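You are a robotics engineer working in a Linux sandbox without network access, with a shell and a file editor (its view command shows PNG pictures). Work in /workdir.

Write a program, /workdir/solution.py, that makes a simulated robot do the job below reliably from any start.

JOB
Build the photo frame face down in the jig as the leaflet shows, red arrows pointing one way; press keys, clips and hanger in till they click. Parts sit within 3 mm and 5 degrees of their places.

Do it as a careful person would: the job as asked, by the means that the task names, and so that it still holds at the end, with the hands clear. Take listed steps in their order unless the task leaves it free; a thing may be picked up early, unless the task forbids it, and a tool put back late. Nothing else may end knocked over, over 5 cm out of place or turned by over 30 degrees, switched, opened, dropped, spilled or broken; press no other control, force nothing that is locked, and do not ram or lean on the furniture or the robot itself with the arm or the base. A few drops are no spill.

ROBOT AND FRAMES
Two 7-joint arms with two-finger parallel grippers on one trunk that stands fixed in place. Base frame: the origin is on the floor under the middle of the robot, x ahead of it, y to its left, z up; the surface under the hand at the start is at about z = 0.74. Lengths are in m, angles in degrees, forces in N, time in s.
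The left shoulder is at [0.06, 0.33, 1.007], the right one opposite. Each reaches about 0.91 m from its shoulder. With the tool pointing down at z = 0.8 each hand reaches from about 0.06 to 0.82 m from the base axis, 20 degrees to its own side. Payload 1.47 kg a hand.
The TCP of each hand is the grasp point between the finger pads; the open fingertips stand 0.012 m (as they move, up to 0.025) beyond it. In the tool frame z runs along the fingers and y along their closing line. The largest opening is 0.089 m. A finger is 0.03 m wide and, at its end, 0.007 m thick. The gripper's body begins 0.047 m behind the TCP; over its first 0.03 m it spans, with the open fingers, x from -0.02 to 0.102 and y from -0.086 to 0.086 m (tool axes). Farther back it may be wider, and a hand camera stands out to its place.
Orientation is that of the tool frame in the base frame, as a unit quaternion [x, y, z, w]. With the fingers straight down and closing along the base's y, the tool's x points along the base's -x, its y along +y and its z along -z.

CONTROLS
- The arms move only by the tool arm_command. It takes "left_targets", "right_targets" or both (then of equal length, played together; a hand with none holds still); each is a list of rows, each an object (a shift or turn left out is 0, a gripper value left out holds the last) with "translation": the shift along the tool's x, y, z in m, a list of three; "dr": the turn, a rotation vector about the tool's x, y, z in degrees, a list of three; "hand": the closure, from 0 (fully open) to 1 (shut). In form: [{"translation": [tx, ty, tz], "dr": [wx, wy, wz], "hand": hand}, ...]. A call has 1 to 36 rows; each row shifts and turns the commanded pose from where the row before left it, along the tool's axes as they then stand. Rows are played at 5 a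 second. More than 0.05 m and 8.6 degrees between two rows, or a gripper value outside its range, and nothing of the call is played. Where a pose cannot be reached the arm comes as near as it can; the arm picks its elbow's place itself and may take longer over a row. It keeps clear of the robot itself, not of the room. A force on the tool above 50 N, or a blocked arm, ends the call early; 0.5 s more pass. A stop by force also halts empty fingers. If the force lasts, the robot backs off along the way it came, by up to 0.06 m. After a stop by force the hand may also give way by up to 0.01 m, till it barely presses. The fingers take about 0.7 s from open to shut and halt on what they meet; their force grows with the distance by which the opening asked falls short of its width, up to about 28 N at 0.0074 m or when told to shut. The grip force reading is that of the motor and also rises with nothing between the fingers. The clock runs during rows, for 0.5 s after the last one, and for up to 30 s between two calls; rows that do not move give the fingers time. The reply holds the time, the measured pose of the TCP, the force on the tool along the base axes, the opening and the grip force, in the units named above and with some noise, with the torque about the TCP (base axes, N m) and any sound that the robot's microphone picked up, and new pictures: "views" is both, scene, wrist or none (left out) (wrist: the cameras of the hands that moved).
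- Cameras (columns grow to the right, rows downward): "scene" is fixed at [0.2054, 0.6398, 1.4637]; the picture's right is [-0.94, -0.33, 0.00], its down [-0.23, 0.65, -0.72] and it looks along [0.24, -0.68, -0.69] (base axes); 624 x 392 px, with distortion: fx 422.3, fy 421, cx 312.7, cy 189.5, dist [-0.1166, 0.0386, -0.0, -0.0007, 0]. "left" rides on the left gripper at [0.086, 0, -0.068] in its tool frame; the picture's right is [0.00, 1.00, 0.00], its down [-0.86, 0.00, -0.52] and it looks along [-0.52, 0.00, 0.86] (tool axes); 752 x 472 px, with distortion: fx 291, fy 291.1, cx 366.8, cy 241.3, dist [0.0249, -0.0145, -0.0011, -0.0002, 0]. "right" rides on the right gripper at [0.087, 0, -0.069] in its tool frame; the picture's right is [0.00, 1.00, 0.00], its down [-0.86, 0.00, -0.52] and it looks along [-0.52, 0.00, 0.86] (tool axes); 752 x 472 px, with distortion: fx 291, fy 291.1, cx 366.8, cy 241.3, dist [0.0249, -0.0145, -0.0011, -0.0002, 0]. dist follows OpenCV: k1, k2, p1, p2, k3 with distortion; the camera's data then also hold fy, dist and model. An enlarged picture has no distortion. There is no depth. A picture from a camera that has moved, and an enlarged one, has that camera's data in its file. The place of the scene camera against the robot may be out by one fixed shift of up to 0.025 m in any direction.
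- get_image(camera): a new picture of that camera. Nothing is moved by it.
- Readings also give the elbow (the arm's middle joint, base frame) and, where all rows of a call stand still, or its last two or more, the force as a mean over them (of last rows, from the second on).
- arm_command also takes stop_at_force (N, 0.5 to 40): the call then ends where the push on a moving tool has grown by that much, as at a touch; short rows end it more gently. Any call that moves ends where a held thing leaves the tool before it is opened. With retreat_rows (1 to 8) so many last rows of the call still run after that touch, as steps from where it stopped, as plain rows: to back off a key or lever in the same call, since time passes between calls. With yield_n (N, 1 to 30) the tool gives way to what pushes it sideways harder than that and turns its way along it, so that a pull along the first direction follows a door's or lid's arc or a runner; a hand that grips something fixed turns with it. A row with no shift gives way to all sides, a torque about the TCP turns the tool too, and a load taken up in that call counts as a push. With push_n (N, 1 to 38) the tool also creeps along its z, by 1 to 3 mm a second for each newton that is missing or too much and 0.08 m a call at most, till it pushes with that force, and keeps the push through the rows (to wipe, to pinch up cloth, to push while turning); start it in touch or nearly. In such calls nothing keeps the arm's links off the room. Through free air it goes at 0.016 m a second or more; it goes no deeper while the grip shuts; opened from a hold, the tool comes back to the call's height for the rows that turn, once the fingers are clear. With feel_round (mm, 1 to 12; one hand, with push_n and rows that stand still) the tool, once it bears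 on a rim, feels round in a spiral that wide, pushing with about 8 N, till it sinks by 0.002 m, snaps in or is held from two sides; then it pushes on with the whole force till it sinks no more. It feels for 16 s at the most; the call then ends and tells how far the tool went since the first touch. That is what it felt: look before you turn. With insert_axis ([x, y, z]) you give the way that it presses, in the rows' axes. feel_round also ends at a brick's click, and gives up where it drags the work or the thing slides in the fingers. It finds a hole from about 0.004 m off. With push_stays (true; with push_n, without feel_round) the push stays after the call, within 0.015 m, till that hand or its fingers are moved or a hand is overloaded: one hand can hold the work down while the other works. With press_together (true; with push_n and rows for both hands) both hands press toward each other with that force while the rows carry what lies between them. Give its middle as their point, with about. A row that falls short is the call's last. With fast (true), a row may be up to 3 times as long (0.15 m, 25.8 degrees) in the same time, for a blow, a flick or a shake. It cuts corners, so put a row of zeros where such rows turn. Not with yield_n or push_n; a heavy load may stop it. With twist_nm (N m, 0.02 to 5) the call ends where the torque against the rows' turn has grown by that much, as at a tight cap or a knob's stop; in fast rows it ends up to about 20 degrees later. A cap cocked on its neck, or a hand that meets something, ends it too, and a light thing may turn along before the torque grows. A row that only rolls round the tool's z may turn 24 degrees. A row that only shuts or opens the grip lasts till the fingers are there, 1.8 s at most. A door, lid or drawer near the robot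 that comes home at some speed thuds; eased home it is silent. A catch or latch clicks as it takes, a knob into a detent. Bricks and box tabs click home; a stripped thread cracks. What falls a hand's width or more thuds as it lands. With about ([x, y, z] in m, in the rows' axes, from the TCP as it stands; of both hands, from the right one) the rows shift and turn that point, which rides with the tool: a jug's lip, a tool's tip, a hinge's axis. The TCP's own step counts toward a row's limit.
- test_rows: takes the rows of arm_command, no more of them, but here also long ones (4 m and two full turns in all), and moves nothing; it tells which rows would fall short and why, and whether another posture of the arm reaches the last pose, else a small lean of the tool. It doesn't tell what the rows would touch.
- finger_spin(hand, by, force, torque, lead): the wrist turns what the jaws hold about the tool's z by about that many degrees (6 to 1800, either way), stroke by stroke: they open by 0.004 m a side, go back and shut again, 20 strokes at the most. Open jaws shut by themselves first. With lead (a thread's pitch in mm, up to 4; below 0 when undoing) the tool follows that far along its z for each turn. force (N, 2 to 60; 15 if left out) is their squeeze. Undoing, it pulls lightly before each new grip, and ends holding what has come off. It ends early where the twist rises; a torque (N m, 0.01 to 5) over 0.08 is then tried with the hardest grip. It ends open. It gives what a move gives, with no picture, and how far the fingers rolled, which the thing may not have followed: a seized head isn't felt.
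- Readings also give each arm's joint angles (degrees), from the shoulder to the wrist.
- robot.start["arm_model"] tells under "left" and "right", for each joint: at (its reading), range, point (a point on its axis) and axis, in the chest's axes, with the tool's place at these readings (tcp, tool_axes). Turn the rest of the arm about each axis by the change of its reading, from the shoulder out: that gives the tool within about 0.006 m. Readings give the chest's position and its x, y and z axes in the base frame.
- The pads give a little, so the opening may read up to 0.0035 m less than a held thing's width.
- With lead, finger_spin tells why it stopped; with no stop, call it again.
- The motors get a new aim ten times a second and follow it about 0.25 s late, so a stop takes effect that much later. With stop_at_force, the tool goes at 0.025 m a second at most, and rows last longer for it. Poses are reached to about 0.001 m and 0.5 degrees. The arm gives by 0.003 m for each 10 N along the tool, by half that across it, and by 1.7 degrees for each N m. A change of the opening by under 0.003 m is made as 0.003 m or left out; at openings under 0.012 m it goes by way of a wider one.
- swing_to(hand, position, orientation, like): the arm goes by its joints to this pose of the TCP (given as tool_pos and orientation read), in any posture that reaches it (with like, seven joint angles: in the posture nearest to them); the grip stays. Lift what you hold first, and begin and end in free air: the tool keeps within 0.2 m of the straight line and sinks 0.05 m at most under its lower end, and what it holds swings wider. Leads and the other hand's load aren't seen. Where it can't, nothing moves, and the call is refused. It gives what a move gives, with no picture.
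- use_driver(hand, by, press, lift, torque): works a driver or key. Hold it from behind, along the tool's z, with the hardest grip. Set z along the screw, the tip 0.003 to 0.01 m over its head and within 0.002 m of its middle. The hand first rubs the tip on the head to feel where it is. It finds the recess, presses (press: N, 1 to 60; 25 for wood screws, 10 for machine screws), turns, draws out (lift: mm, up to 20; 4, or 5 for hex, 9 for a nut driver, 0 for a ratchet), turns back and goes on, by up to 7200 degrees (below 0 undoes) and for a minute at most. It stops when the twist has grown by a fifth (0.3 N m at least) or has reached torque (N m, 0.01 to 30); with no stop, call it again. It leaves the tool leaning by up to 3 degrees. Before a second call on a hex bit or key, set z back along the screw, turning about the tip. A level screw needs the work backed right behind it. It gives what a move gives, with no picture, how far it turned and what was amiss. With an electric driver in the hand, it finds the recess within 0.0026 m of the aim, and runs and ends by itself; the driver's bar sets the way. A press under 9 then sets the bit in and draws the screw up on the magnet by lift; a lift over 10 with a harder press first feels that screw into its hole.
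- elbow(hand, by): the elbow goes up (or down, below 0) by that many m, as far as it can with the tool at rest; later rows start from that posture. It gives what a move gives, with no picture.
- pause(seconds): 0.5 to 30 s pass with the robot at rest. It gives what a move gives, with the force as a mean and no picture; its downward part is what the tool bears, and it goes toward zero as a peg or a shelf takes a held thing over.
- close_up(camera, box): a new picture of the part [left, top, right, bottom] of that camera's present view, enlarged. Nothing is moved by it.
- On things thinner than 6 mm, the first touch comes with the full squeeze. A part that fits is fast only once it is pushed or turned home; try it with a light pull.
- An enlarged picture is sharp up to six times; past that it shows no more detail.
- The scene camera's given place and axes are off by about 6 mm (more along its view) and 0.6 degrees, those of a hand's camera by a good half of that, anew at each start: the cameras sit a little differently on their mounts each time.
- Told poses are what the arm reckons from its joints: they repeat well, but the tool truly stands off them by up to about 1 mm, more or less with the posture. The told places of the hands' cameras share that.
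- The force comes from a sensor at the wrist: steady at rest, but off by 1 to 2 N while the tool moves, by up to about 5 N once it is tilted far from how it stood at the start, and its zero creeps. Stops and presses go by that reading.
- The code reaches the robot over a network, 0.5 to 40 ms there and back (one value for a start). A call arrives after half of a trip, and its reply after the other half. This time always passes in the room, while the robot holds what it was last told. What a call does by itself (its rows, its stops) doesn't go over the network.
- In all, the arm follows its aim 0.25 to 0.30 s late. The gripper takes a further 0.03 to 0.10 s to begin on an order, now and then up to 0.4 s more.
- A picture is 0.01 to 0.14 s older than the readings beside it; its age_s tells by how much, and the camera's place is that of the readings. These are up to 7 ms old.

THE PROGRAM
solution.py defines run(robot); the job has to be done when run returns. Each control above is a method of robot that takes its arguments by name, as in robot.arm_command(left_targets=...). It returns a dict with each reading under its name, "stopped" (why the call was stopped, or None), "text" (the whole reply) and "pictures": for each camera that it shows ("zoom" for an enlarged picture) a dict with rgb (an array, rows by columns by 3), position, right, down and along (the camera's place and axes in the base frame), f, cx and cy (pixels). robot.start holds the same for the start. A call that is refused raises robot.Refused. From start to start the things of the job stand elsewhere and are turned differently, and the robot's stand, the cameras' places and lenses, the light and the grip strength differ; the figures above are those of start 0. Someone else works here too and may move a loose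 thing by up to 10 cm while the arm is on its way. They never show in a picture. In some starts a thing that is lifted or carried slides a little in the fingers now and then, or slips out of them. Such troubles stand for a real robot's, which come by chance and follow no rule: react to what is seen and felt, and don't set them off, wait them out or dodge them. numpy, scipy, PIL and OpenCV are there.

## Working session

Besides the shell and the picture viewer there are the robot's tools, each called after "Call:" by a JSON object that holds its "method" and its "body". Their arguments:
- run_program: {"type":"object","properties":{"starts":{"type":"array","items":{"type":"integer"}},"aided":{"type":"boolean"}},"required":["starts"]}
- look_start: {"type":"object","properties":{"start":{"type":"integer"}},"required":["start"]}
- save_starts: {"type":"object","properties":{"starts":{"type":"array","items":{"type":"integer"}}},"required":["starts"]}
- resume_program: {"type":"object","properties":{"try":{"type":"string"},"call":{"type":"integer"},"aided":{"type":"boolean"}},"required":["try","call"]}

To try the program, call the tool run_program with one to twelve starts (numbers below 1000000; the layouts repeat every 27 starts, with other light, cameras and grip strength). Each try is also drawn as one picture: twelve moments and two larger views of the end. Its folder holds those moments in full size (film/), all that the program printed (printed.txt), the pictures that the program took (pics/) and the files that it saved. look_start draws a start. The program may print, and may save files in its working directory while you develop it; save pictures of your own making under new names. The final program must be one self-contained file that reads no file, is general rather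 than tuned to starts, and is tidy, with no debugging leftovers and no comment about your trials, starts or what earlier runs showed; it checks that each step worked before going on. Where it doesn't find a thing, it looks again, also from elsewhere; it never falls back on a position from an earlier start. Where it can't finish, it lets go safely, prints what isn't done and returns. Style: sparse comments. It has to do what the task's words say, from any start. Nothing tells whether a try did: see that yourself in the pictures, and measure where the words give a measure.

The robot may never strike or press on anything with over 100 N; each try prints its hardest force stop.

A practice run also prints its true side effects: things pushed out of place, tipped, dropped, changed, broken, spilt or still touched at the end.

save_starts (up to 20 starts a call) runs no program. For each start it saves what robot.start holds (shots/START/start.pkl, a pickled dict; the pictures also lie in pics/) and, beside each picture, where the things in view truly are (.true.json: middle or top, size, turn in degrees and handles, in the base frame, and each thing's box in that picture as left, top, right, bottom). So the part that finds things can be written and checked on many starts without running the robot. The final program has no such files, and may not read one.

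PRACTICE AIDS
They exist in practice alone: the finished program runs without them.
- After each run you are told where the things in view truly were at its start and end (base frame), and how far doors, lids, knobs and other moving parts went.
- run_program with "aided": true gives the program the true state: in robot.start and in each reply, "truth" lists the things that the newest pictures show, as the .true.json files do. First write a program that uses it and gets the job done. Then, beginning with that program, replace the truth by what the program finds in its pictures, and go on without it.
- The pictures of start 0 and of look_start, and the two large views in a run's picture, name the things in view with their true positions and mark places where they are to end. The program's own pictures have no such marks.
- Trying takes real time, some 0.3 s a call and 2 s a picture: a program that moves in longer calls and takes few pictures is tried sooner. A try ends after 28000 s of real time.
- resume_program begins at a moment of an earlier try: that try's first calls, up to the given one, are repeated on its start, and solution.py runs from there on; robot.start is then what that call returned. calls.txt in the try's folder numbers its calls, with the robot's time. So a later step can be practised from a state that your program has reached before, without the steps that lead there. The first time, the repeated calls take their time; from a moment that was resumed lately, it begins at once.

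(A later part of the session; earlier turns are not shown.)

Call:
{"method": "run_program", "body": {"starts": [354,355,356,357,358,359,360,361,362,363,364,370]}}

```text
start 354: the program ran to its end; ended at 1841 s after 1033 calls; force stops 0; side effects: none; picture: runs/063_start354/film.png
truly, at the start (base frame, m): short frame rail middle [0.605, 0.205, 0.759], turned 0.0 degrees; long frame rail middle [0.605, 0.133, 0.759], turned 0.0 degrees; short frame rail middle [0.605, 0.277, 0.759], turned 0.0 degrees; long frame rail middle [0.638, 0.391, 0.759], turned 179.0 degrees; small glass pane middle [0.68, -0.247, 0.775], turned 0.0 degrees; mounted photo middle [0.55, -0.247, 0.775], turned 0.0 degrees; photo back middle [0.62, -0.402, 0.776], turned -90.0 degrees; bow tie key middle [0.495, 0.257, 0.755], turned 106.0 degrees; back clip middle [0.383, -0.41, 0.745], turned 68.0 degrees; bow tie key middle [0.4, 0.111, 0.746], turned -116.0 degrees; back clip middle [0.471, -0.475, 0.741], turned -105.0 degrees; bow tie key middle [0.686, 0.332, 0.755], turned -81.0 degrees; back clip middle [0.718, -0.415, 0.754], turned 30.0 degrees; bow tie key middle [0.744, 0.135, 0.755], turned -61.0 degrees; back clip middle [0.515, -0.377, 0.754], turned -42.0 degrees; toothed brass hanger middle [0.402, -0.143, 0.75], turned -166.0 degrees
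truly, at the end (base frame, m): short frame rail middle [0.684, -0.031, 0.768], turned -90.0 degrees; long frame rail middle [0.595, -0.095, 0.768], turned -180.0 degrees; short frame rail middle [0.506, -0.031, 0.768], turned 90.0 degrees; long frame rail middle [0.595, 0.033, 0.768], turned 0.0 degrees; small glass pane middle [0.595, -0.031, 0.771], turned 90.0 degrees; mounted photo middle [0.594, -0.032, 0.773], turned -90.0 degrees; photo back middle [0.594, -0.031, 0.776], turned -90.0 degrees; bow tie key middle [0.687, 0.036, 0.772], turned 1.0 degrees; back clip middle [0.674, -0.031, 0.78], turned -90.0 degrees; bow tie key middle [0.503, 0.036, 0.772], turned -90.0 degrees; back clip middle [0.516, -0.031, 0.78], turned 90.0 degrees; bow tie key middle [0.503, -0.098, 0.772], turned 178.0 degrees; back clip middle [0.595, 0.023, 0.78], turned 0.0 degrees; back clip middle [0.595, -0.085, 0.78], turned 180.0 degrees; toothed brass hanger middle [0.644, -0.031, 0.779], turned -90.0 degrees; keepsake button middle [0.433, 0.488, 0.75], turned -90.0 degrees
The frame is built.

start 355: the program ran to its end; ended at 2382 s after 1316 calls; force stops 0; side effects: none; picture: runs/063_start355/film.png
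truly, at the start (base frame, m): short frame rail middle [0.655, 0.255, 0.759], turned 0.0 degrees; long frame rail middle [0.655, 0.183, 0.759], turned 0.0 degrees; short frame rail middle [0.615, 0.322, 0.759], turned 11.0 degrees; long frame rail middle [0.548, 0.433, 0.759], turned -172.0 degrees; small glass pane middle [0.73, -0.197, 0.775], turned 0.0 degrees; mounted photo middle [0.6, -0.197, 0.775], turned 0.0 degrees; photo back middle [0.67, -0.352, 0.776], turned -90.0 degrees; bow tie key middle [0.453, 0.13, 0.745], turned -77.0 degrees; back clip middle [0.538, -0.306, 0.754], turned -25.0 degrees; bow tie key middle [0.48, 0.191, 0.755], turned 60.0 degrees; back clip middle [0.453, 0.016, 0.745], turned -65.0 degrees; bow tie key middle [0.518, 0.254, 0.755], turned 127.0 degrees; back clip middle [0.56, -0.398, 0.754], turned -63.0 degrees; bow tie key middle [0.765, 0.236, 0.755], turned -144.0 degrees; back clip middle [0.453, -0.072, 0.748], turned 166.0 degrees; toothed brass hanger middle [0.667, -0.234, 0.754], turned 76.0 degrees
truly, at the end (base frame, m): short frame rail middle [0.734, 0.017, 0.768], turned -90.0 degrees; long frame rail middle [0.645, -0.047, 0.768], turned 180.0 degrees; short frame rail middle [0.556, 0.017, 0.768], turned 90.0 degrees; long frame rail middle [0.645, 0.081, 0.768], turned 0.0 degrees; small glass pane middle [0.644, 0.018, 0.771], turned 90.0 degrees; mounted photo middle [0.644, 0.017, 0.773], turned -90.0 degrees; photo back middle [0.645, 0.016, 0.776], turned -90.0 degrees; bow tie key middle [0.553, 0.084, 0.772], turned 90.0 degrees; back clip middle [0.724, 0.017, 0.78], turned -90.0 degrees; bow tie key middle [0.553, -0.05, 0.772], turned 0.0 degrees; back clip middle [0.645, 0.071, 0.78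], turned 0.0 degrees; bow tie key middle [0.737, 0.084, 0.772], turned -179.0 degrees; back clip middle [0.566, 0.017, 0.78], turned 89.0 degrees; back clip middle [0.645, -0.037, 0.78], turned 180.0 degrees; toothed brass hanger middle [0.695, 0.016, 0.779], turned -90.0 degrees; keepsake button middle [0.483, 0.538, 0.75], turned -90.0 degrees
Looking again: the key was the wrong way up.
The frame is built.

start 356: the program ran to its end; ended at 2523 s after 1423 calls; force stops 0; side effects: none; picture: runs/063_start356/film.png
truly, at the start (base frame, m): short frame rail middle [0.605, 0.305, 0.759], turned 0.0 degrees; long frame rail middle [0.605, 0.233, 0.759], turned 0.0 degrees; short frame rail middle [0.605, 0.377, 0.759], turned 0.0 degrees; long frame rail middle [0.605, 0.449, 0.759], turned 0.0 degrees; small glass pane middle [0.68, -0.147, 0.775], turned 0.0 degrees; mounted photo middle [0.55, -0.147, 0.775], turned 0.0 degrees; photo back middle [0.62, -0.302, 0.776], turned -90.0 degrees; bow tie key middle [0.613, 0.494, 0.755], turned -109.0 degrees; back clip middle [0.498, -0.308, 0.754], turned 177.0 degrees; bow tie key middle [0.491, 0.317, 0.755], turned 150.0 degrees; back clip middle [0.489, -0.246, 0.754], turned 149.0 degrees; bow tie key middle [0.406, 0.166, 0.745], turned 106.0 degrees; back clip middle [0.734, -0.272, 0.754], turned 31.0 degrees; bow tie key middle [0.429, 0.12, 0.755], turned -59.0 degrees; back clip middle [0.4, -0.019, 0.745], turned -8.0 degrees; toothed brass hanger middle [0.595, -0.371, 0.749], turned 46.0 degrees
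truly, at the end (base frame, m): short frame rail middle [0.684, 0.069, 0.768], turned -90.0 degrees; long frame rail middle [0.595, 0.004, 0.768], turned -180.0 degrees; short frame rail middle [0.506, 0.068, 0.768], turned 90.0 degrees; long frame rail middle [0.595, 0.133, 0.768], turned 0.0 degrees; small glass pane middle [0.595, 0.069, 0.771], turned 90.0 degrees; photo back middle [0.594, 0.069, 0.776], turned -90.0 degrees; bow tie key middle [0.503, 0.001, 0.772], turned -179.0 degrees; back clip middle [0.516, 0.068, 0.78], turned 90.0 degrees; bow tie key middle [0.687, 0.136, 0.772], turned -178.0 degrees; back clip middle [0.595, 0.123, 0.78], turned 0.0 degrees; bow tie key middle [0.503, 0.135, 0.772], turned 89.0 degrees; back clip middle [0.674, 0.069, 0.78], turned -90.0 degrees; bow tie key middle [0.687, 0.002, 0.772], turned -91.0 degrees; back clip middle [0.595, 0.014, 0.78], turned 180.0 degrees; toothed brass hanger middle [0.644, 0.069, 0.779], turned -90.0 degrees
Looking again: the fingers did not close on the key.
Looking again: the clip slipped out.
Looking again: the clip does not go in.
The frame is built.

start 357: the program ran to its end; ended at 1902 s after 1082 calls; force stops 0; side effects: none; picture: runs/063_start357/film.png
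truly, at the start (base frame, m): short frame rail middle [0.455, 0.105, 0.759], turned 0.0 degrees; long frame rail middle [0.455, 0.033, 0.759], turned 0.0 degrees; short frame rail middle [0.455, 0.177, 0.759], turned 0.0 degrees; long frame rail middle [0.444, 0.278, 0.759], turned 173.0 degrees; small glass pane middle [0.53, -0.347, 0.775], turned 0.0 degrees; mounted photo middle [0.4, -0.347, 0.775], turned 0.0 degrees; photo back middle [0.47, -0.502, 0.776], turned -90.0 degrees; bow tie key middle [0.35, 0.116, 0.755], turned 180.0 degrees; bow tie key middle [0.281, 0.202, 0.755], turned -25.0 degrees; back clip middle [0.56, -0.461, 0.754], turned -63.0 degrees; bow tie key middle [0.266, -0.069, 0.755], turned 145.0 degrees; back clip middle [0.231, -0.3, 0.745], turned 128.0 degrees; bow tie key middle [0.253, 0.113, 0.746], turned 32.0 degrees; back clip middle [0.275, -0.457, 0.754], turned 24.0 degrees; toothed brass hanger middle [0.336, -0.493, 0.754], turned -70.0 degrees; joining jig middle [0.445, -0.132, 0.76], turned -90.0 degrees
truly, at the end (base frame, m): short frame rail middle [0.534, -0.132, 0.768], turned -90.0 degrees; long frame rail middle [0.445, -0.196, 0.768], turned 180.0 degrees; short frame rail middle [0.356, -0.131, 0.768], turned 90.0 degrees; long frame rail middle [0.446, -0.068, 0.768], turned 0.0 degrees; small glass pane middle [0.445, -0.133, 0.771], turned -90.0 degrees; mounted photo middle [0.445, -0.131, 0.773], turned -90.0 degrees; photo back middle [0.445, -0.131, 0.776], turned -90.0 degrees; bow tie key middle [0.538, -0.065, 0.772], turned -179.0 degrees; back clip middle [0.366, -0.131, 0.78], turned 90.0 degrees; bow tie key middle [0.353, -0.199, 0.772], turned 0.0 degrees; back clip middle [0.446,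 -0.078, 0.78], turned 0.0 degrees; bow tie key middle [0.537, -0.199, 0.772], turned -91.0 degrees; back clip middle [0.445, -0.186, 0.78], turned 180.0 degrees; bow tie key middle [0.353, -0.064, 0.772], turned 88.0 degrees; back clip middle [0.524, -0.132, 0.78], turned -90.0 degrees; toothed brass hanger middle [0.495, -0.131, 0.779], turned 90.0 degrees
The frame is built.

start 358: the program ran to its end; ended at 2995 s after 1686 calls; force stops 0; side effects: none; picture: runs/063_start358/film.png
truly, at the start (base frame, m): short frame rail middle [0.655, 0.255, 0.759], turned 0.0 degrees; long frame rail middle [0.606, 0.186, 0.759], turned 1.0 degrees; short frame rail middle [0.676, 0.325, 0.759], turned 9.0 degrees; long frame rail middle [0.655, 0.399, 0.759], turned 0.0 degrees; small glass pane middle [0.73, -0.197, 0.775], turned 0.0 degrees; mounted photo middle [0.6, -0.197, 0.775], turned 0.0 degrees; photo back middle [0.67, -0.352, 0.776], turned -90.0 degrees; bow tie key middle [0.472, 0.358, 0.755], turned 13.0 degrees; back clip middle [0.762, -0.316, 0.754], turned 54.0 degrees; bow tie key middle [0.569, 0.462, 0.745], turned -178.0 degrees; back clip middle [0.664, -0.105, 0.754], turned 76.0 degrees; bow tie key middle [0.472, 0.166, 0.755], turned -19.0 degrees; back clip middle [0.56, -0.312, 0.754], turned 57.0 degrees; bow tie key middle [0.542, 0.318, 0.755], turned 138.0 degrees; back clip middle [0.433, -0.409, 0.745], turned 173.0 degrees; toothed brass hanger middle [0.487, -0.417, 0.752], turned 87.0 degrees
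truly, at the end (base frame, m): short frame rail middle [0.734, 0.017, 0.768], turned -90.0 degrees; long frame rail middle [0.645, -0.047, 0.768], turned 180.0 degrees; short frame rail middle [0.555, 0.017, 0.768], turned 90.0 degrees; long frame rail middle [0.645, 0.081, 0.768], turned 0.0 degrees; small glass pane middle [0.644, 0.018, 0.771], turned 90.0 degrees; mounted photo middle [0.644, 0.017, 0.773], turned -90.0 degrees; photo back middle [0.645, 0.017, 0.776], turned -90.0 degrees; back clip middle [0.724, 0.017, 0.78], turned -90.0 degrees; bow tie key middle [0.552, 0.084, 0.772], turned 90.0 degrees; back clip middle [0.645, -0.037, 0.78], turned -180.0 degrees; bow tie key middle [0.737, -0.05, 0.772], turned -90.0 degrees; back clip middle [0.645, 0.071, 0.78], turned 0.0 degrees; bow tie key middle [0.737, 0.084, 0.772], turned -180.0 degrees; back clip middle [0.565, 0.017, 0.78], turned 90.0 degrees; toothed brass hanger middle [0.695, 0.017, 0.779], turned 90.0 degrees; keepsake button middle [0.483, 0.538, 0.75], turned -90.0 degrees
Looking again: left arm finds no way to [0.737 0.04  0.845].
Looking again: the short rail slipped out.
Looking again: the short rail does not go in.
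Looking again: the short rail does not go in.
Looking again: the key was the wrong way up.
Looking again: the clip slipped out.
The frame is built.

start 359: the program ran to its end; ended at 2544 s after 1400 calls; force stops 0; side effects: none; picture: runs/063_start359/film.png
truly, at the start (base frame, m): short frame rail middle [0.455, 0.105, 0.759], turned 0.0 degrees; long frame rail middle [0.352, 0.038, 0.759], turned 176.0 degrees; short frame rail middle [0.339, 0.172, 0.759], turned 5.0 degrees; long frame rail middle [0.455, 0.249, 0.759], turned 0.0 degrees; small glass pane middle [0.53, -0.347, 0.775], turned 0.0 degrees; mounted photo middle [0.4, -0.347, 0.775], turned 0.0 degrees; photo back middle [0.47, -0.502, 0.776], turned -90.0 degrees; bow tie key middle [0.25, 0.238, 0.745], turned 76.0 degrees; back clip middle [0.285, -0.067, 0.754], turned -15.0 degrees; bow tie key middle [0.495, 0.31, 0.746], turned 57.0 degrees; back clip middle [0.235, -0.52, 0.745], turned 104.0 degrees; bow tie key middle [0.338, 0.112, 0.755], turned -28.0 degrees; back clip middle [0.247, -0.369, 0.748], turned 156.0 degrees; bow tie key middle [0.503, 0.206, 0.755], turned -88.0 degrees; back clip middle [0.272, -0.158, 0.754], turned 28.0 degrees; toothed brass hanger middle [0.414, -0.577, 0.744], turned -180.0 degrees
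truly, at the end (base frame, m): short frame rail middle [0.535, -0.132, 0.768], turned -90.0 degrees; long frame rail middle [0.446, -0.197, 0.768], turned -180.0 degrees; short frame rail middle [0.357, -0.133, 0.768], turned 90.0 degrees; long frame rail middle [0.446, -0.068, 0.768], turned 0.0 degrees; small glass pane middle [0.445, -0.133, 0.771], turned -90.0 degrees; mounted photo middle [0.446, -0.132, 0.773], turned -90.0 degrees; photo back middle [0.445, -0.132, 0.776], turned -90.0 degrees; bow tie key middle [0.354, -0.2, 0.772], turned -180.0 degrees; back clip middle [0.446, -0.078, 0.78], turned 0.0 degrees; bow tie key middle [0.354, -0.066, 0.772], turned 90.0 degrees; back clip middle [0.367, -0.133, 0.78], turned 90.0 degrees; bow tie key middle [0.538, -0.199, 0.772], turned -90.0 degrees; back clip middle [0.525, -0.132, 0.78], turned -89.0 degrees; bow tie key middle [0.538, -0.065, 0.772], turned -179.0 degrees; back clip middle [0.446, -0.187, 0.78], turned -180.0 degrees; toothed brass hanger middle [0.495, -0.132, 0.779], turned 90.0 degrees
Looking again: the key was the wrong way up.
Looking again: the clip slipped out.
Looking again: the clip slipped out.
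Looking again: left arm finds no way to [ 0.536 -0.132  0.838].
The frame is built.

start 360: the program ran to its end; ended at 2052 s after 1166 calls; force stops 0; side effects: none; picture: runs/063_start360/film.png
truly, at the start (base frame, m): short frame rail middle [0.605, 0.155, 0.759], turned 0.0 degrees; long frame rail middle [0.605, 0.083, 0.759], turned 0.0 degrees; short frame rail middle [0.605, 0.227, 0.759], turned 0.0 degrees; long frame rail middle [0.651, 0.299, 0.759], turned 13.0 degrees; small glass pane middle [0.68, -0.297, 0.775], turned 0.0 degrees; mounted photo middle [0.55, -0.297, 0.775], turned 0.0 degrees; photo back middle [0.62, -0.452, 0.776], turned -90.0 degrees; bow tie key middle [0.455, 0.33, 0.755], turned 96.0 degrees; back clip middle [0.551, -0.21, 0.754], turned -120.0 degrees; bow tie key middle [0.401, 0.006, 0.745], turned 103.0 degrees; back clip middle [0.522, -0.495, 0.754], turned -82.0 degrees; back clip middle [0.463, -0.522, 0.745], turned 84.0 degrees; back clip middle [0.395, -0.442, 0.745], turned 116.0 degrees; toothed brass hanger middle [0.439, -0.527, 0.75], turned -76.0 degrees; joining jig middle [0.595, -0.082, 0.76], turned -90.0 degrees; photo frame job board middle [0.58, -0.082, 0.757], turned -90.0 degrees
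truly, at the end (base frame, m): short frame rail middle [0.685, -0.081, 0.768], turned -90.0 degrees; long frame rail middle [0.596, -0.146, 0.768], turned -180.0 degrees; short frame rail middle [0.506, -0.082, 0.768], turned 90.0 degrees; long frame rail middle [0.596, -0.018, 0.768], turned 0.0 degrees; small glass pane middle [0.595, -0.081, 0.771], turned 90.0 degrees; mounted photo middle [0.597, -0.083, 0.773], turned -90.0 degrees; photo back middle [0.596, -0.082, 0.776], turned -90.0 degrees; back clip middle [0.595, -0.136, 0.78], turned -180.0 degrees; bow tie key middle [0.688, -0.014, 0.772], turned 0.0 degrees; back clip middle [0.675, -0.081, 0.78], turned -90.0 degrees; bow tie key middle [0.504, -0.149, 0.772], turned 0.0 degrees; back clip middle [0.516, -0.082, 0.78], turned 90.0 degrees; bow tie key middle [0.503, -0.015, 0.772], turned 90.0 degrees; back clip middle [0.596, -0.028, 0.78], turned 0.0 degrees; toothed brass hanger middle [0.646, -0.082, 0.779], turned -90.0 degrees; keepsake plate middle [0.433, 0.538, 0.75], turned -90.0 degrees
Looking again: the key slipped out.
The frame is built.

start 361: the program ran to its end; ended at 1873 s after 1094 calls; force stops 0; side effects: none; picture: runs/063_start361/film.png
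truly, at the start (base frame, m): short frame rail middle [0.505, 0.155, 0.759], turned 0.0 degrees; long frame rail middle [0.505, 0.083, 0.759], turned 0.0 degrees; short frame rail middle [0.463, 0.234, 0.759], turned -178.0 degrees; long frame rail middle [0.571, 0.311, 0.759], turned 4.0 degrees; small glass pane middle [0.58, -0.297, 0.775], turned 0.0 degrees; mounted photo middle [0.45, -0.297, 0.775], turned 0.0 degrees; photo back middle [0.52, -0.452, 0.776], turned -90.0 degrees; bow tie key middle [0.425, 0.364, 0.748], turned 173.0 degrees; back clip middle [0.303, 0.04, 0.745], turned -154.0 degrees; bow tie key middle [0.609, 0.216, 0.755], turned 42.0 degrees; back clip middle [0.295, -0.362, 0.748], turned 118.0 degrees; bow tie key middle [0.299, 0.342, 0.746], turned 2.0 degrees; back clip middle [0.328, -0.183, 0.754], turned 1.0 degrees; bow tie key middle [0.415, 0.308, 0.755], turned -132.0 degrees; back clip middle [0.418, -0.466, 0.754], turned -136.0 degrees; toothed brass hanger middle [0.418, -0.53, 0.745], turned -14.0 degrees
truly, at the end (base frame, m): short frame rail middle [0.585, -0.082, 0.768], turned -90.0 degrees; long frame rail middle [0.496, -0.146, 0.768], turned 180.0 degrees; short frame rail middle [0.407, -0.082, 0.768], turned 90.0 degrees; long frame rail middle [0.496, -0.018, 0.768], turned 0.0 degrees; small glass pane middle [0.497, -0.083, 0.771], turned 90.0 degrees; mounted photo middle [0.496, -0.081, 0.773], turned -90.0 degrees; photo back middle [0.495, -0.081, 0.776], turned -90.0 degrees; bow tie key middle [0.404, -0.015, 0.772], turned 89.0 degrees; back clip middle [0.496, -0.028, 0.78], turned 0.0 degrees; bow tie key middle [0.588, -0.149, 0.772], turned 90.0 degrees; back clip middle [0.496, -0.136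, 0.78], turned -180.0 degrees; bow tie key middle [0.404, -0.149, 0.772], turned 1.0 degrees; back clip middle [0.575, -0.082, 0.78], turned -90.0 degrees; bow tie key middle [0.588, -0.015, 0.772], turned -179.0 degrees; back clip middle [0.417, -0.082, 0.78], turned 90.0 degrees; toothed brass hanger middle [0.545, -0.081, 0.779], turned -90.0 degrees
The frame is built.

start 362: the program ran to its end; ended at 2062 s after 1140 calls; force stops 0; side effects: none; picture: runs/063_start362/film.png
truly, at the start (base frame, m): short frame rail middle [0.505, 0.205, 0.759], turned 0.0 degrees; long frame rail middle [0.505, 0.133, 0.759], turned 0.0 degrees; short frame rail middle [0.505, 0.277, 0.759], turned 0.0 degrees; long frame rail middle [0.505, 0.349, 0.759], turned 0.0 degrees; small glass pane middle [0.58, -0.247, 0.775], turned 0.0 degrees; mounted photo middle [0.45, -0.247, 0.775], turned 0.0 degrees; photo back middle [0.52, -0.402, 0.776], turned -90.0 degrees; bow tie key middle [0.499, 0.413, 0.746], turned 76.0 degrees; back clip middle [0.304, -0.379, 0.745], turned -162.0 degrees; bow tie key middle [0.395, 0.262, 0.755], turned -167.0 degrees; back clip middle [0.287, -0.213, 0.745], turned 72.0 degrees; bow tie key middle [0.316, -0.017, 0.755], turned 48.0 degrees; back clip middle [0.409, -0.363, 0.754], turned 94.0 degrees; bow tie key middle [0.337, 0.337, 0.755], turned -83.0 degrees; back clip middle [0.567, -0.492, 0.745], turned 56.0 degrees; toothed brass hanger middle [0.465, -0.478, 0.745], turned 13.0 degrees
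truly, at the end (base frame, m): short frame rail middle [0.585, -0.031, 0.768], turned -90.0 degrees; long frame rail middle [0.496, -0.096, 0.768], turned -180.0 degrees; short frame rail middle [0.406, -0.032, 0.768], turned 90.0 degrees; long frame rail middle [0.495, 0.032, 0.768], turned 0.0 degrees; small glass pane middle [0.495, -0.031, 0.771], turned 90.0 degrees; mounted photo middle [0.495, -0.032, 0.773], turned -90.0 degrees; photo back middle [0.494, -0.031, 0.776], turned -90.0 degrees; bow tie key middle [0.403, 0.035, 0.772], turned 90.0 degrees; back clip middle [0.575, -0.031, 0.78], turned -90.0 degrees; bow tie key middle [0.587, 0.035, 0.772], turned -178.0 degrees; back clip middle [0.496, -0.086, 0.78], turned -180.0 degrees; bow tie key middle [0.588, -0.098, 0.772], turned 90.0 degrees; back clip middle [0.495, 0.022, 0.78], turned 0.0 degrees; back clip middle [0.416, -0.032, 0.78], turned 89.0 degrees; toothed brass hanger middle [0.544, -0.031, 0.779], turned 90.0 degrees; keepsake button middle [0.333, 0.488, 0.75], turned -90.0 degrees
Looking again: the clip slipped out.
The frame is built.

start 363: the program ran to its end; ended at 2551 s after 1431 calls; force stops 0; side effects: none; picture: runs/063_start363/film.png
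truly, at the start (base frame, m): short frame rail middle [0.505, 0.205, 0.759], turned 0.0 degrees; long frame rail middle [0.505, 0.133, 0.759], turned 0.0 degrees; short frame rail middle [0.505, 0.277, 0.759], turned 0.0 degrees; long frame rail middle [0.531, 0.383, 0.759], turned -22.0 degrees; small glass pane middle [0.58, -0.247, 0.775], turned 0.0 degrees; mounted photo middle [0.45, -0.247, 0.775], turned 0.0 degrees; photo back middle [0.52, -0.402, 0.776], turned -90.0 degrees; bow tie key middle [0.306, 0.144, 0.746], turned -43.0 degrees; back clip middle [0.398, -0.192, 0.754], turned -10.0 degrees; bow tie key middle [0.322, 0.043, 0.755], turned 44.0 degrees; back clip middle [0.308, -0.448, 0.745], turned -33.0 degrees; bow tie key middle [0.366, 0.304, 0.755], turned 63.0 degrees; back clip middle [0.41, -0.384, 0.754], turned 170.0 degrees; bow tie key middle [0.362, 0.175, 0.755], turned 122.0 degrees; back clip middle [0.321, -0.177, 0.754], turned -10.0 degrees; toothed brass hanger middle [0.652, -0.303, 0.749], turned 47.0 degrees
truly, at the end (base frame, m): short frame rail middle [0.585, -0.031, 0.768], turned -90.0 degrees; long frame rail middle [0.496, -0.096, 0.768], turned -180.0 degrees; short frame rail middle [0.407, -0.031, 0.768], turned 90.0 degrees; long frame rail middle [0.496, 0.033, 0.768], turned 0.0 degrees; small glass pane middle [0.496, -0.033, 0.771], turned 90.0 degrees; mounted photo middle [0.496, -0.031, 0.773], turned -90.0 degrees; photo back middle [0.495, -0.031, 0.776], turned -90.0 degrees; bow tie key middle [0.404, 0.036, 0.772], turned -90.0 degrees; back clip middle [0.496, 0.023, 0.78], turned 0.0 degrees; bow tie key middle [0.588, -0.098, 0.772], turned 90.0 degrees; back clip middle [0.417, -0.031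, 0.78], turned 90.0 degrees; bow tie key middle [0.588, 0.036, 0.772], turned -179.0 degrees; back clip middle [0.575, -0.031, 0.78], turned -89.0 degrees; bow tie key middle [0.404, -0.099, 0.772], turned -1.0 degrees; back clip middle [0.496, -0.086, 0.78], turned -179.0 degrees; toothed brass hanger middle [0.545, -0.031, 0.779], turned 89.0 degrees
Looking again: the short rail slipped out.
Looking again: the fingers did not close on the key.
Looking again: the key slipped out.
Looking again: the key was the wrong way up.
Looking again: the clip slipped out.
Looking again: the clip slipped out.
The frame is built.

start 364: the program ran to its end; ended at 1823 s after 1057 calls; force stops 0; side effects: none; picture: runs/063_start364/film.png
truly, at the start (base frame, m): short frame rail middle [0.655, 0.255, 0.759], turned 0.0 degrees; long frame rail middle [0.655, 0.183, 0.759], turned 0.0 degrees; short frame rail middle [0.655, 0.327, 0.759], turned 0.0 degrees; long frame rail middle [0.655, 0.399, 0.759], turned 0.0 degrees; small glass pane middle [0.73, -0.197, 0.775], turned 0.0 degrees; mounted photo middle [0.6, -0.197, 0.775], turned 0.0 degrees; photo back middle [0.67, -0.352, 0.776], turned -90.0 degrees; bow tie key middle [0.495, 0.174, 0.755], turned -165.0 degrees; back clip middle [0.444, -0.108, 0.745], turned 151.0 degrees; bow tie key middle [0.457, 0.367, 0.746], turned 147.0 degrees; back clip middle [0.581, -0.351, 0.754], turned 122.0 degrees; bow tie key middle [0.467, 0.447, 0.755], turned -71.0 degrees; back clip middle [0.576, -0.3, 0.754], turned -83.0 degrees; bow tie key middle [0.595, 0.445, 0.755], turned 17.0 degrees; back clip middle [0.441, -0.304, 0.748], turned -123.0 degrees; toothed brass hanger middle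 [0.56, -0.403, 0.754], turned -22.0 degrees
truly, at the end (base frame, m): short frame rail middle [0.733, 0.019, 0.768], turned -90.0 degrees; long frame rail middle [0.644, -0.046, 0.768], turned -180.0 degrees; short frame rail middle [0.555, 0.018, 0.768], turned 90.0 degrees; long frame rail middle [0.644, 0.083, 0.768], turned 0.0 degrees; small glass pane middle [0.644, 0.019, 0.771], turned 90.0 degrees; mounted photo middle [0.644, 0.017, 0.773], turned -90.0 degrees; photo back middle [0.645, 0.018, 0.776], turned -90.0 degrees; bow tie key middle [0.736, -0.048, 0.772], turned -90.0 degrees; back clip middle [0.644, 0.073, 0.78], turned 0.0 degrees; bow tie key middle [0.552, 0.085, 0.772], turned 89.0 degrees; back clip middle [0.565, 0.018, 0.78], turned 90.0 degrees; bow tie key middle [0.552, -0.049, 0.772], turned 180.0 degrees; back clip middle [0.723, 0.019, 0.78], turned -90.0 degrees; bow tie key middle [0.736, 0.086, 0.772], turned -2.0 degrees; back clip middle [0.644, -0.036, 0.78], turned -180.0 degrees; toothed brass hanger middle [0.695, 0.018, 0.779], turned -90.0 degrees
Looking again: left arm finds no way to [0.738 0.041 0.845].
The frame is built.

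start 370: the program ran to its end; ended at 2528 s after 1423 calls; force stops 1, the hardest at 105 N; side effects: none; picture: runs/063_start370/film.png
truly, at the start (base frame, m): short frame rail middle [0.655, 0.255, 0.759], turned 0.0 degrees; long frame rail middle [0.655, 0.183, 0.759], turned 0.0 degrees; short frame rail middle [0.655, 0.327, 0.759], turned 0.0 degrees; long frame rail middle [0.655, 0.399, 0.759], turned 0.0 degrees; small glass pane middle [0.73, -0.197, 0.775], turned 0.0 degrees; mounted photo middle [0.6, -0.197, 0.775], turned 0.0 degrees; photo back middle [0.67, -0.352, 0.776], turned -90.0 degrees; bow tie key middle [0.478, 0.071, 0.755], turned 38.0 degrees; back clip middle [0.785, -0.105, 0.754], turned -67.0 degrees; bow tie key middle [0.694, 0.444, 0.755], turned 55.0 degrees; back clip middle [0.514, -0.324, 0.754], turned -123.0 degrees; bow tie key middle [0.451, 0.429, 0.745], turned -70.0 degrees; back clip middle [0.581, -0.372, 0.754], turned -20.0 degrees; bow tie key middle [0.539, 0.46, 0.746], turned -168.0 degrees; back clip middle [0.678, -0.293, 0.754], turned -111.0 degrees; toothed brass hanger middle [0.495, -0.4, 0.753], turned 119.0 degrees
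truly, at the end (base frame, m): short frame rail middle [0.734, 0.018, 0.768], turned -90.0 degrees; long frame rail middle [0.645, -0.046, 0.768], turned -180.0 degrees; short frame rail middle [0.555, 0.017, 0.768], turned 90.0 degrees; long frame rail middle [0.644, 0.082, 0.768], turned 0.0 degrees; small glass pane middle [0.644, 0.019, 0.771], turned 90.0 degrees; mounted photo middle [0.644, 0.017, 0.773], turned -90.0 degrees; photo back middle [0.643, 0.017, 0.776], turned -90.0 degrees; bow tie key middle [0.737, -0.049, 0.772], turned 89.0 degrees; back clip middle [0.645, 0.072, 0.78], turned 0.0 degrees; bow tie key middle [0.736, 0.085, 0.772], turned 1.0 degrees; back clip middle [0.724, 0.018, 0.78], turned -90.0 degrees; back clip middle [0.565, 0.017, 0.78], turned 90.0 degrees; bow tie key middle [0.552, 0.084, 0.772], turned -90.0 degrees; back clip middle [0.645, -0.036, 0.78], turned -180.0 degrees; toothed brass hanger middle [0.693, 0.017, 0.779], turned 91.0 degrees; keepsake button middle [0.483, 0.538, 0.75], turned -90.0 degrees
Looking again: the short rail has slid in the fingers.
Looking again: the key was the wrong way up.
Looking again: the fingers did not close on the clip.
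Looking again: the fingers did not close on the clip.
Looking again: the fingers did not close on the clip.
The frame is built.
```

```bash
cd /workdir
ls runs/063_start370 runs/063_start370/pics | head -30; grep -n -i -E "stop|force" runs/063_start370/calls.txt | head -20; head -5 runs/063_start370/calls.txt; cat runs/063_start370/printed.txt
```

```text
runs/063_start370:
calls.txt
film
film.png
pics
printed.txt
solution.py

runs/063_start370/pics:
000_left.json
000_left.png
000_right.json
000_right.png
000_scene.json
000_scene.png
008_left.json
008_left.png
011_left.json
011_left.png
019_zoom.json
019_zoom.png
020_zoom.json
020_zoom.png
024_right.json
024_right.png
027_right.json
027_right.png
036_zoom.json
036_zoom.png
037_zoom.json
1 1.6 s arm_command
2 4.3 s swing_to
3 5.5 s arm_command
4 11.3 s arm_command
5 12.3 s pause
Looking again: the short rail has slid in the fingers.
Looking again: the key was the wrong way up.
Looking again: the fingers did not close on the clip.
Looking again: the fingers did not close on the clip.
Looking again: the fingers did not close on the clip.
The frame is built.
```

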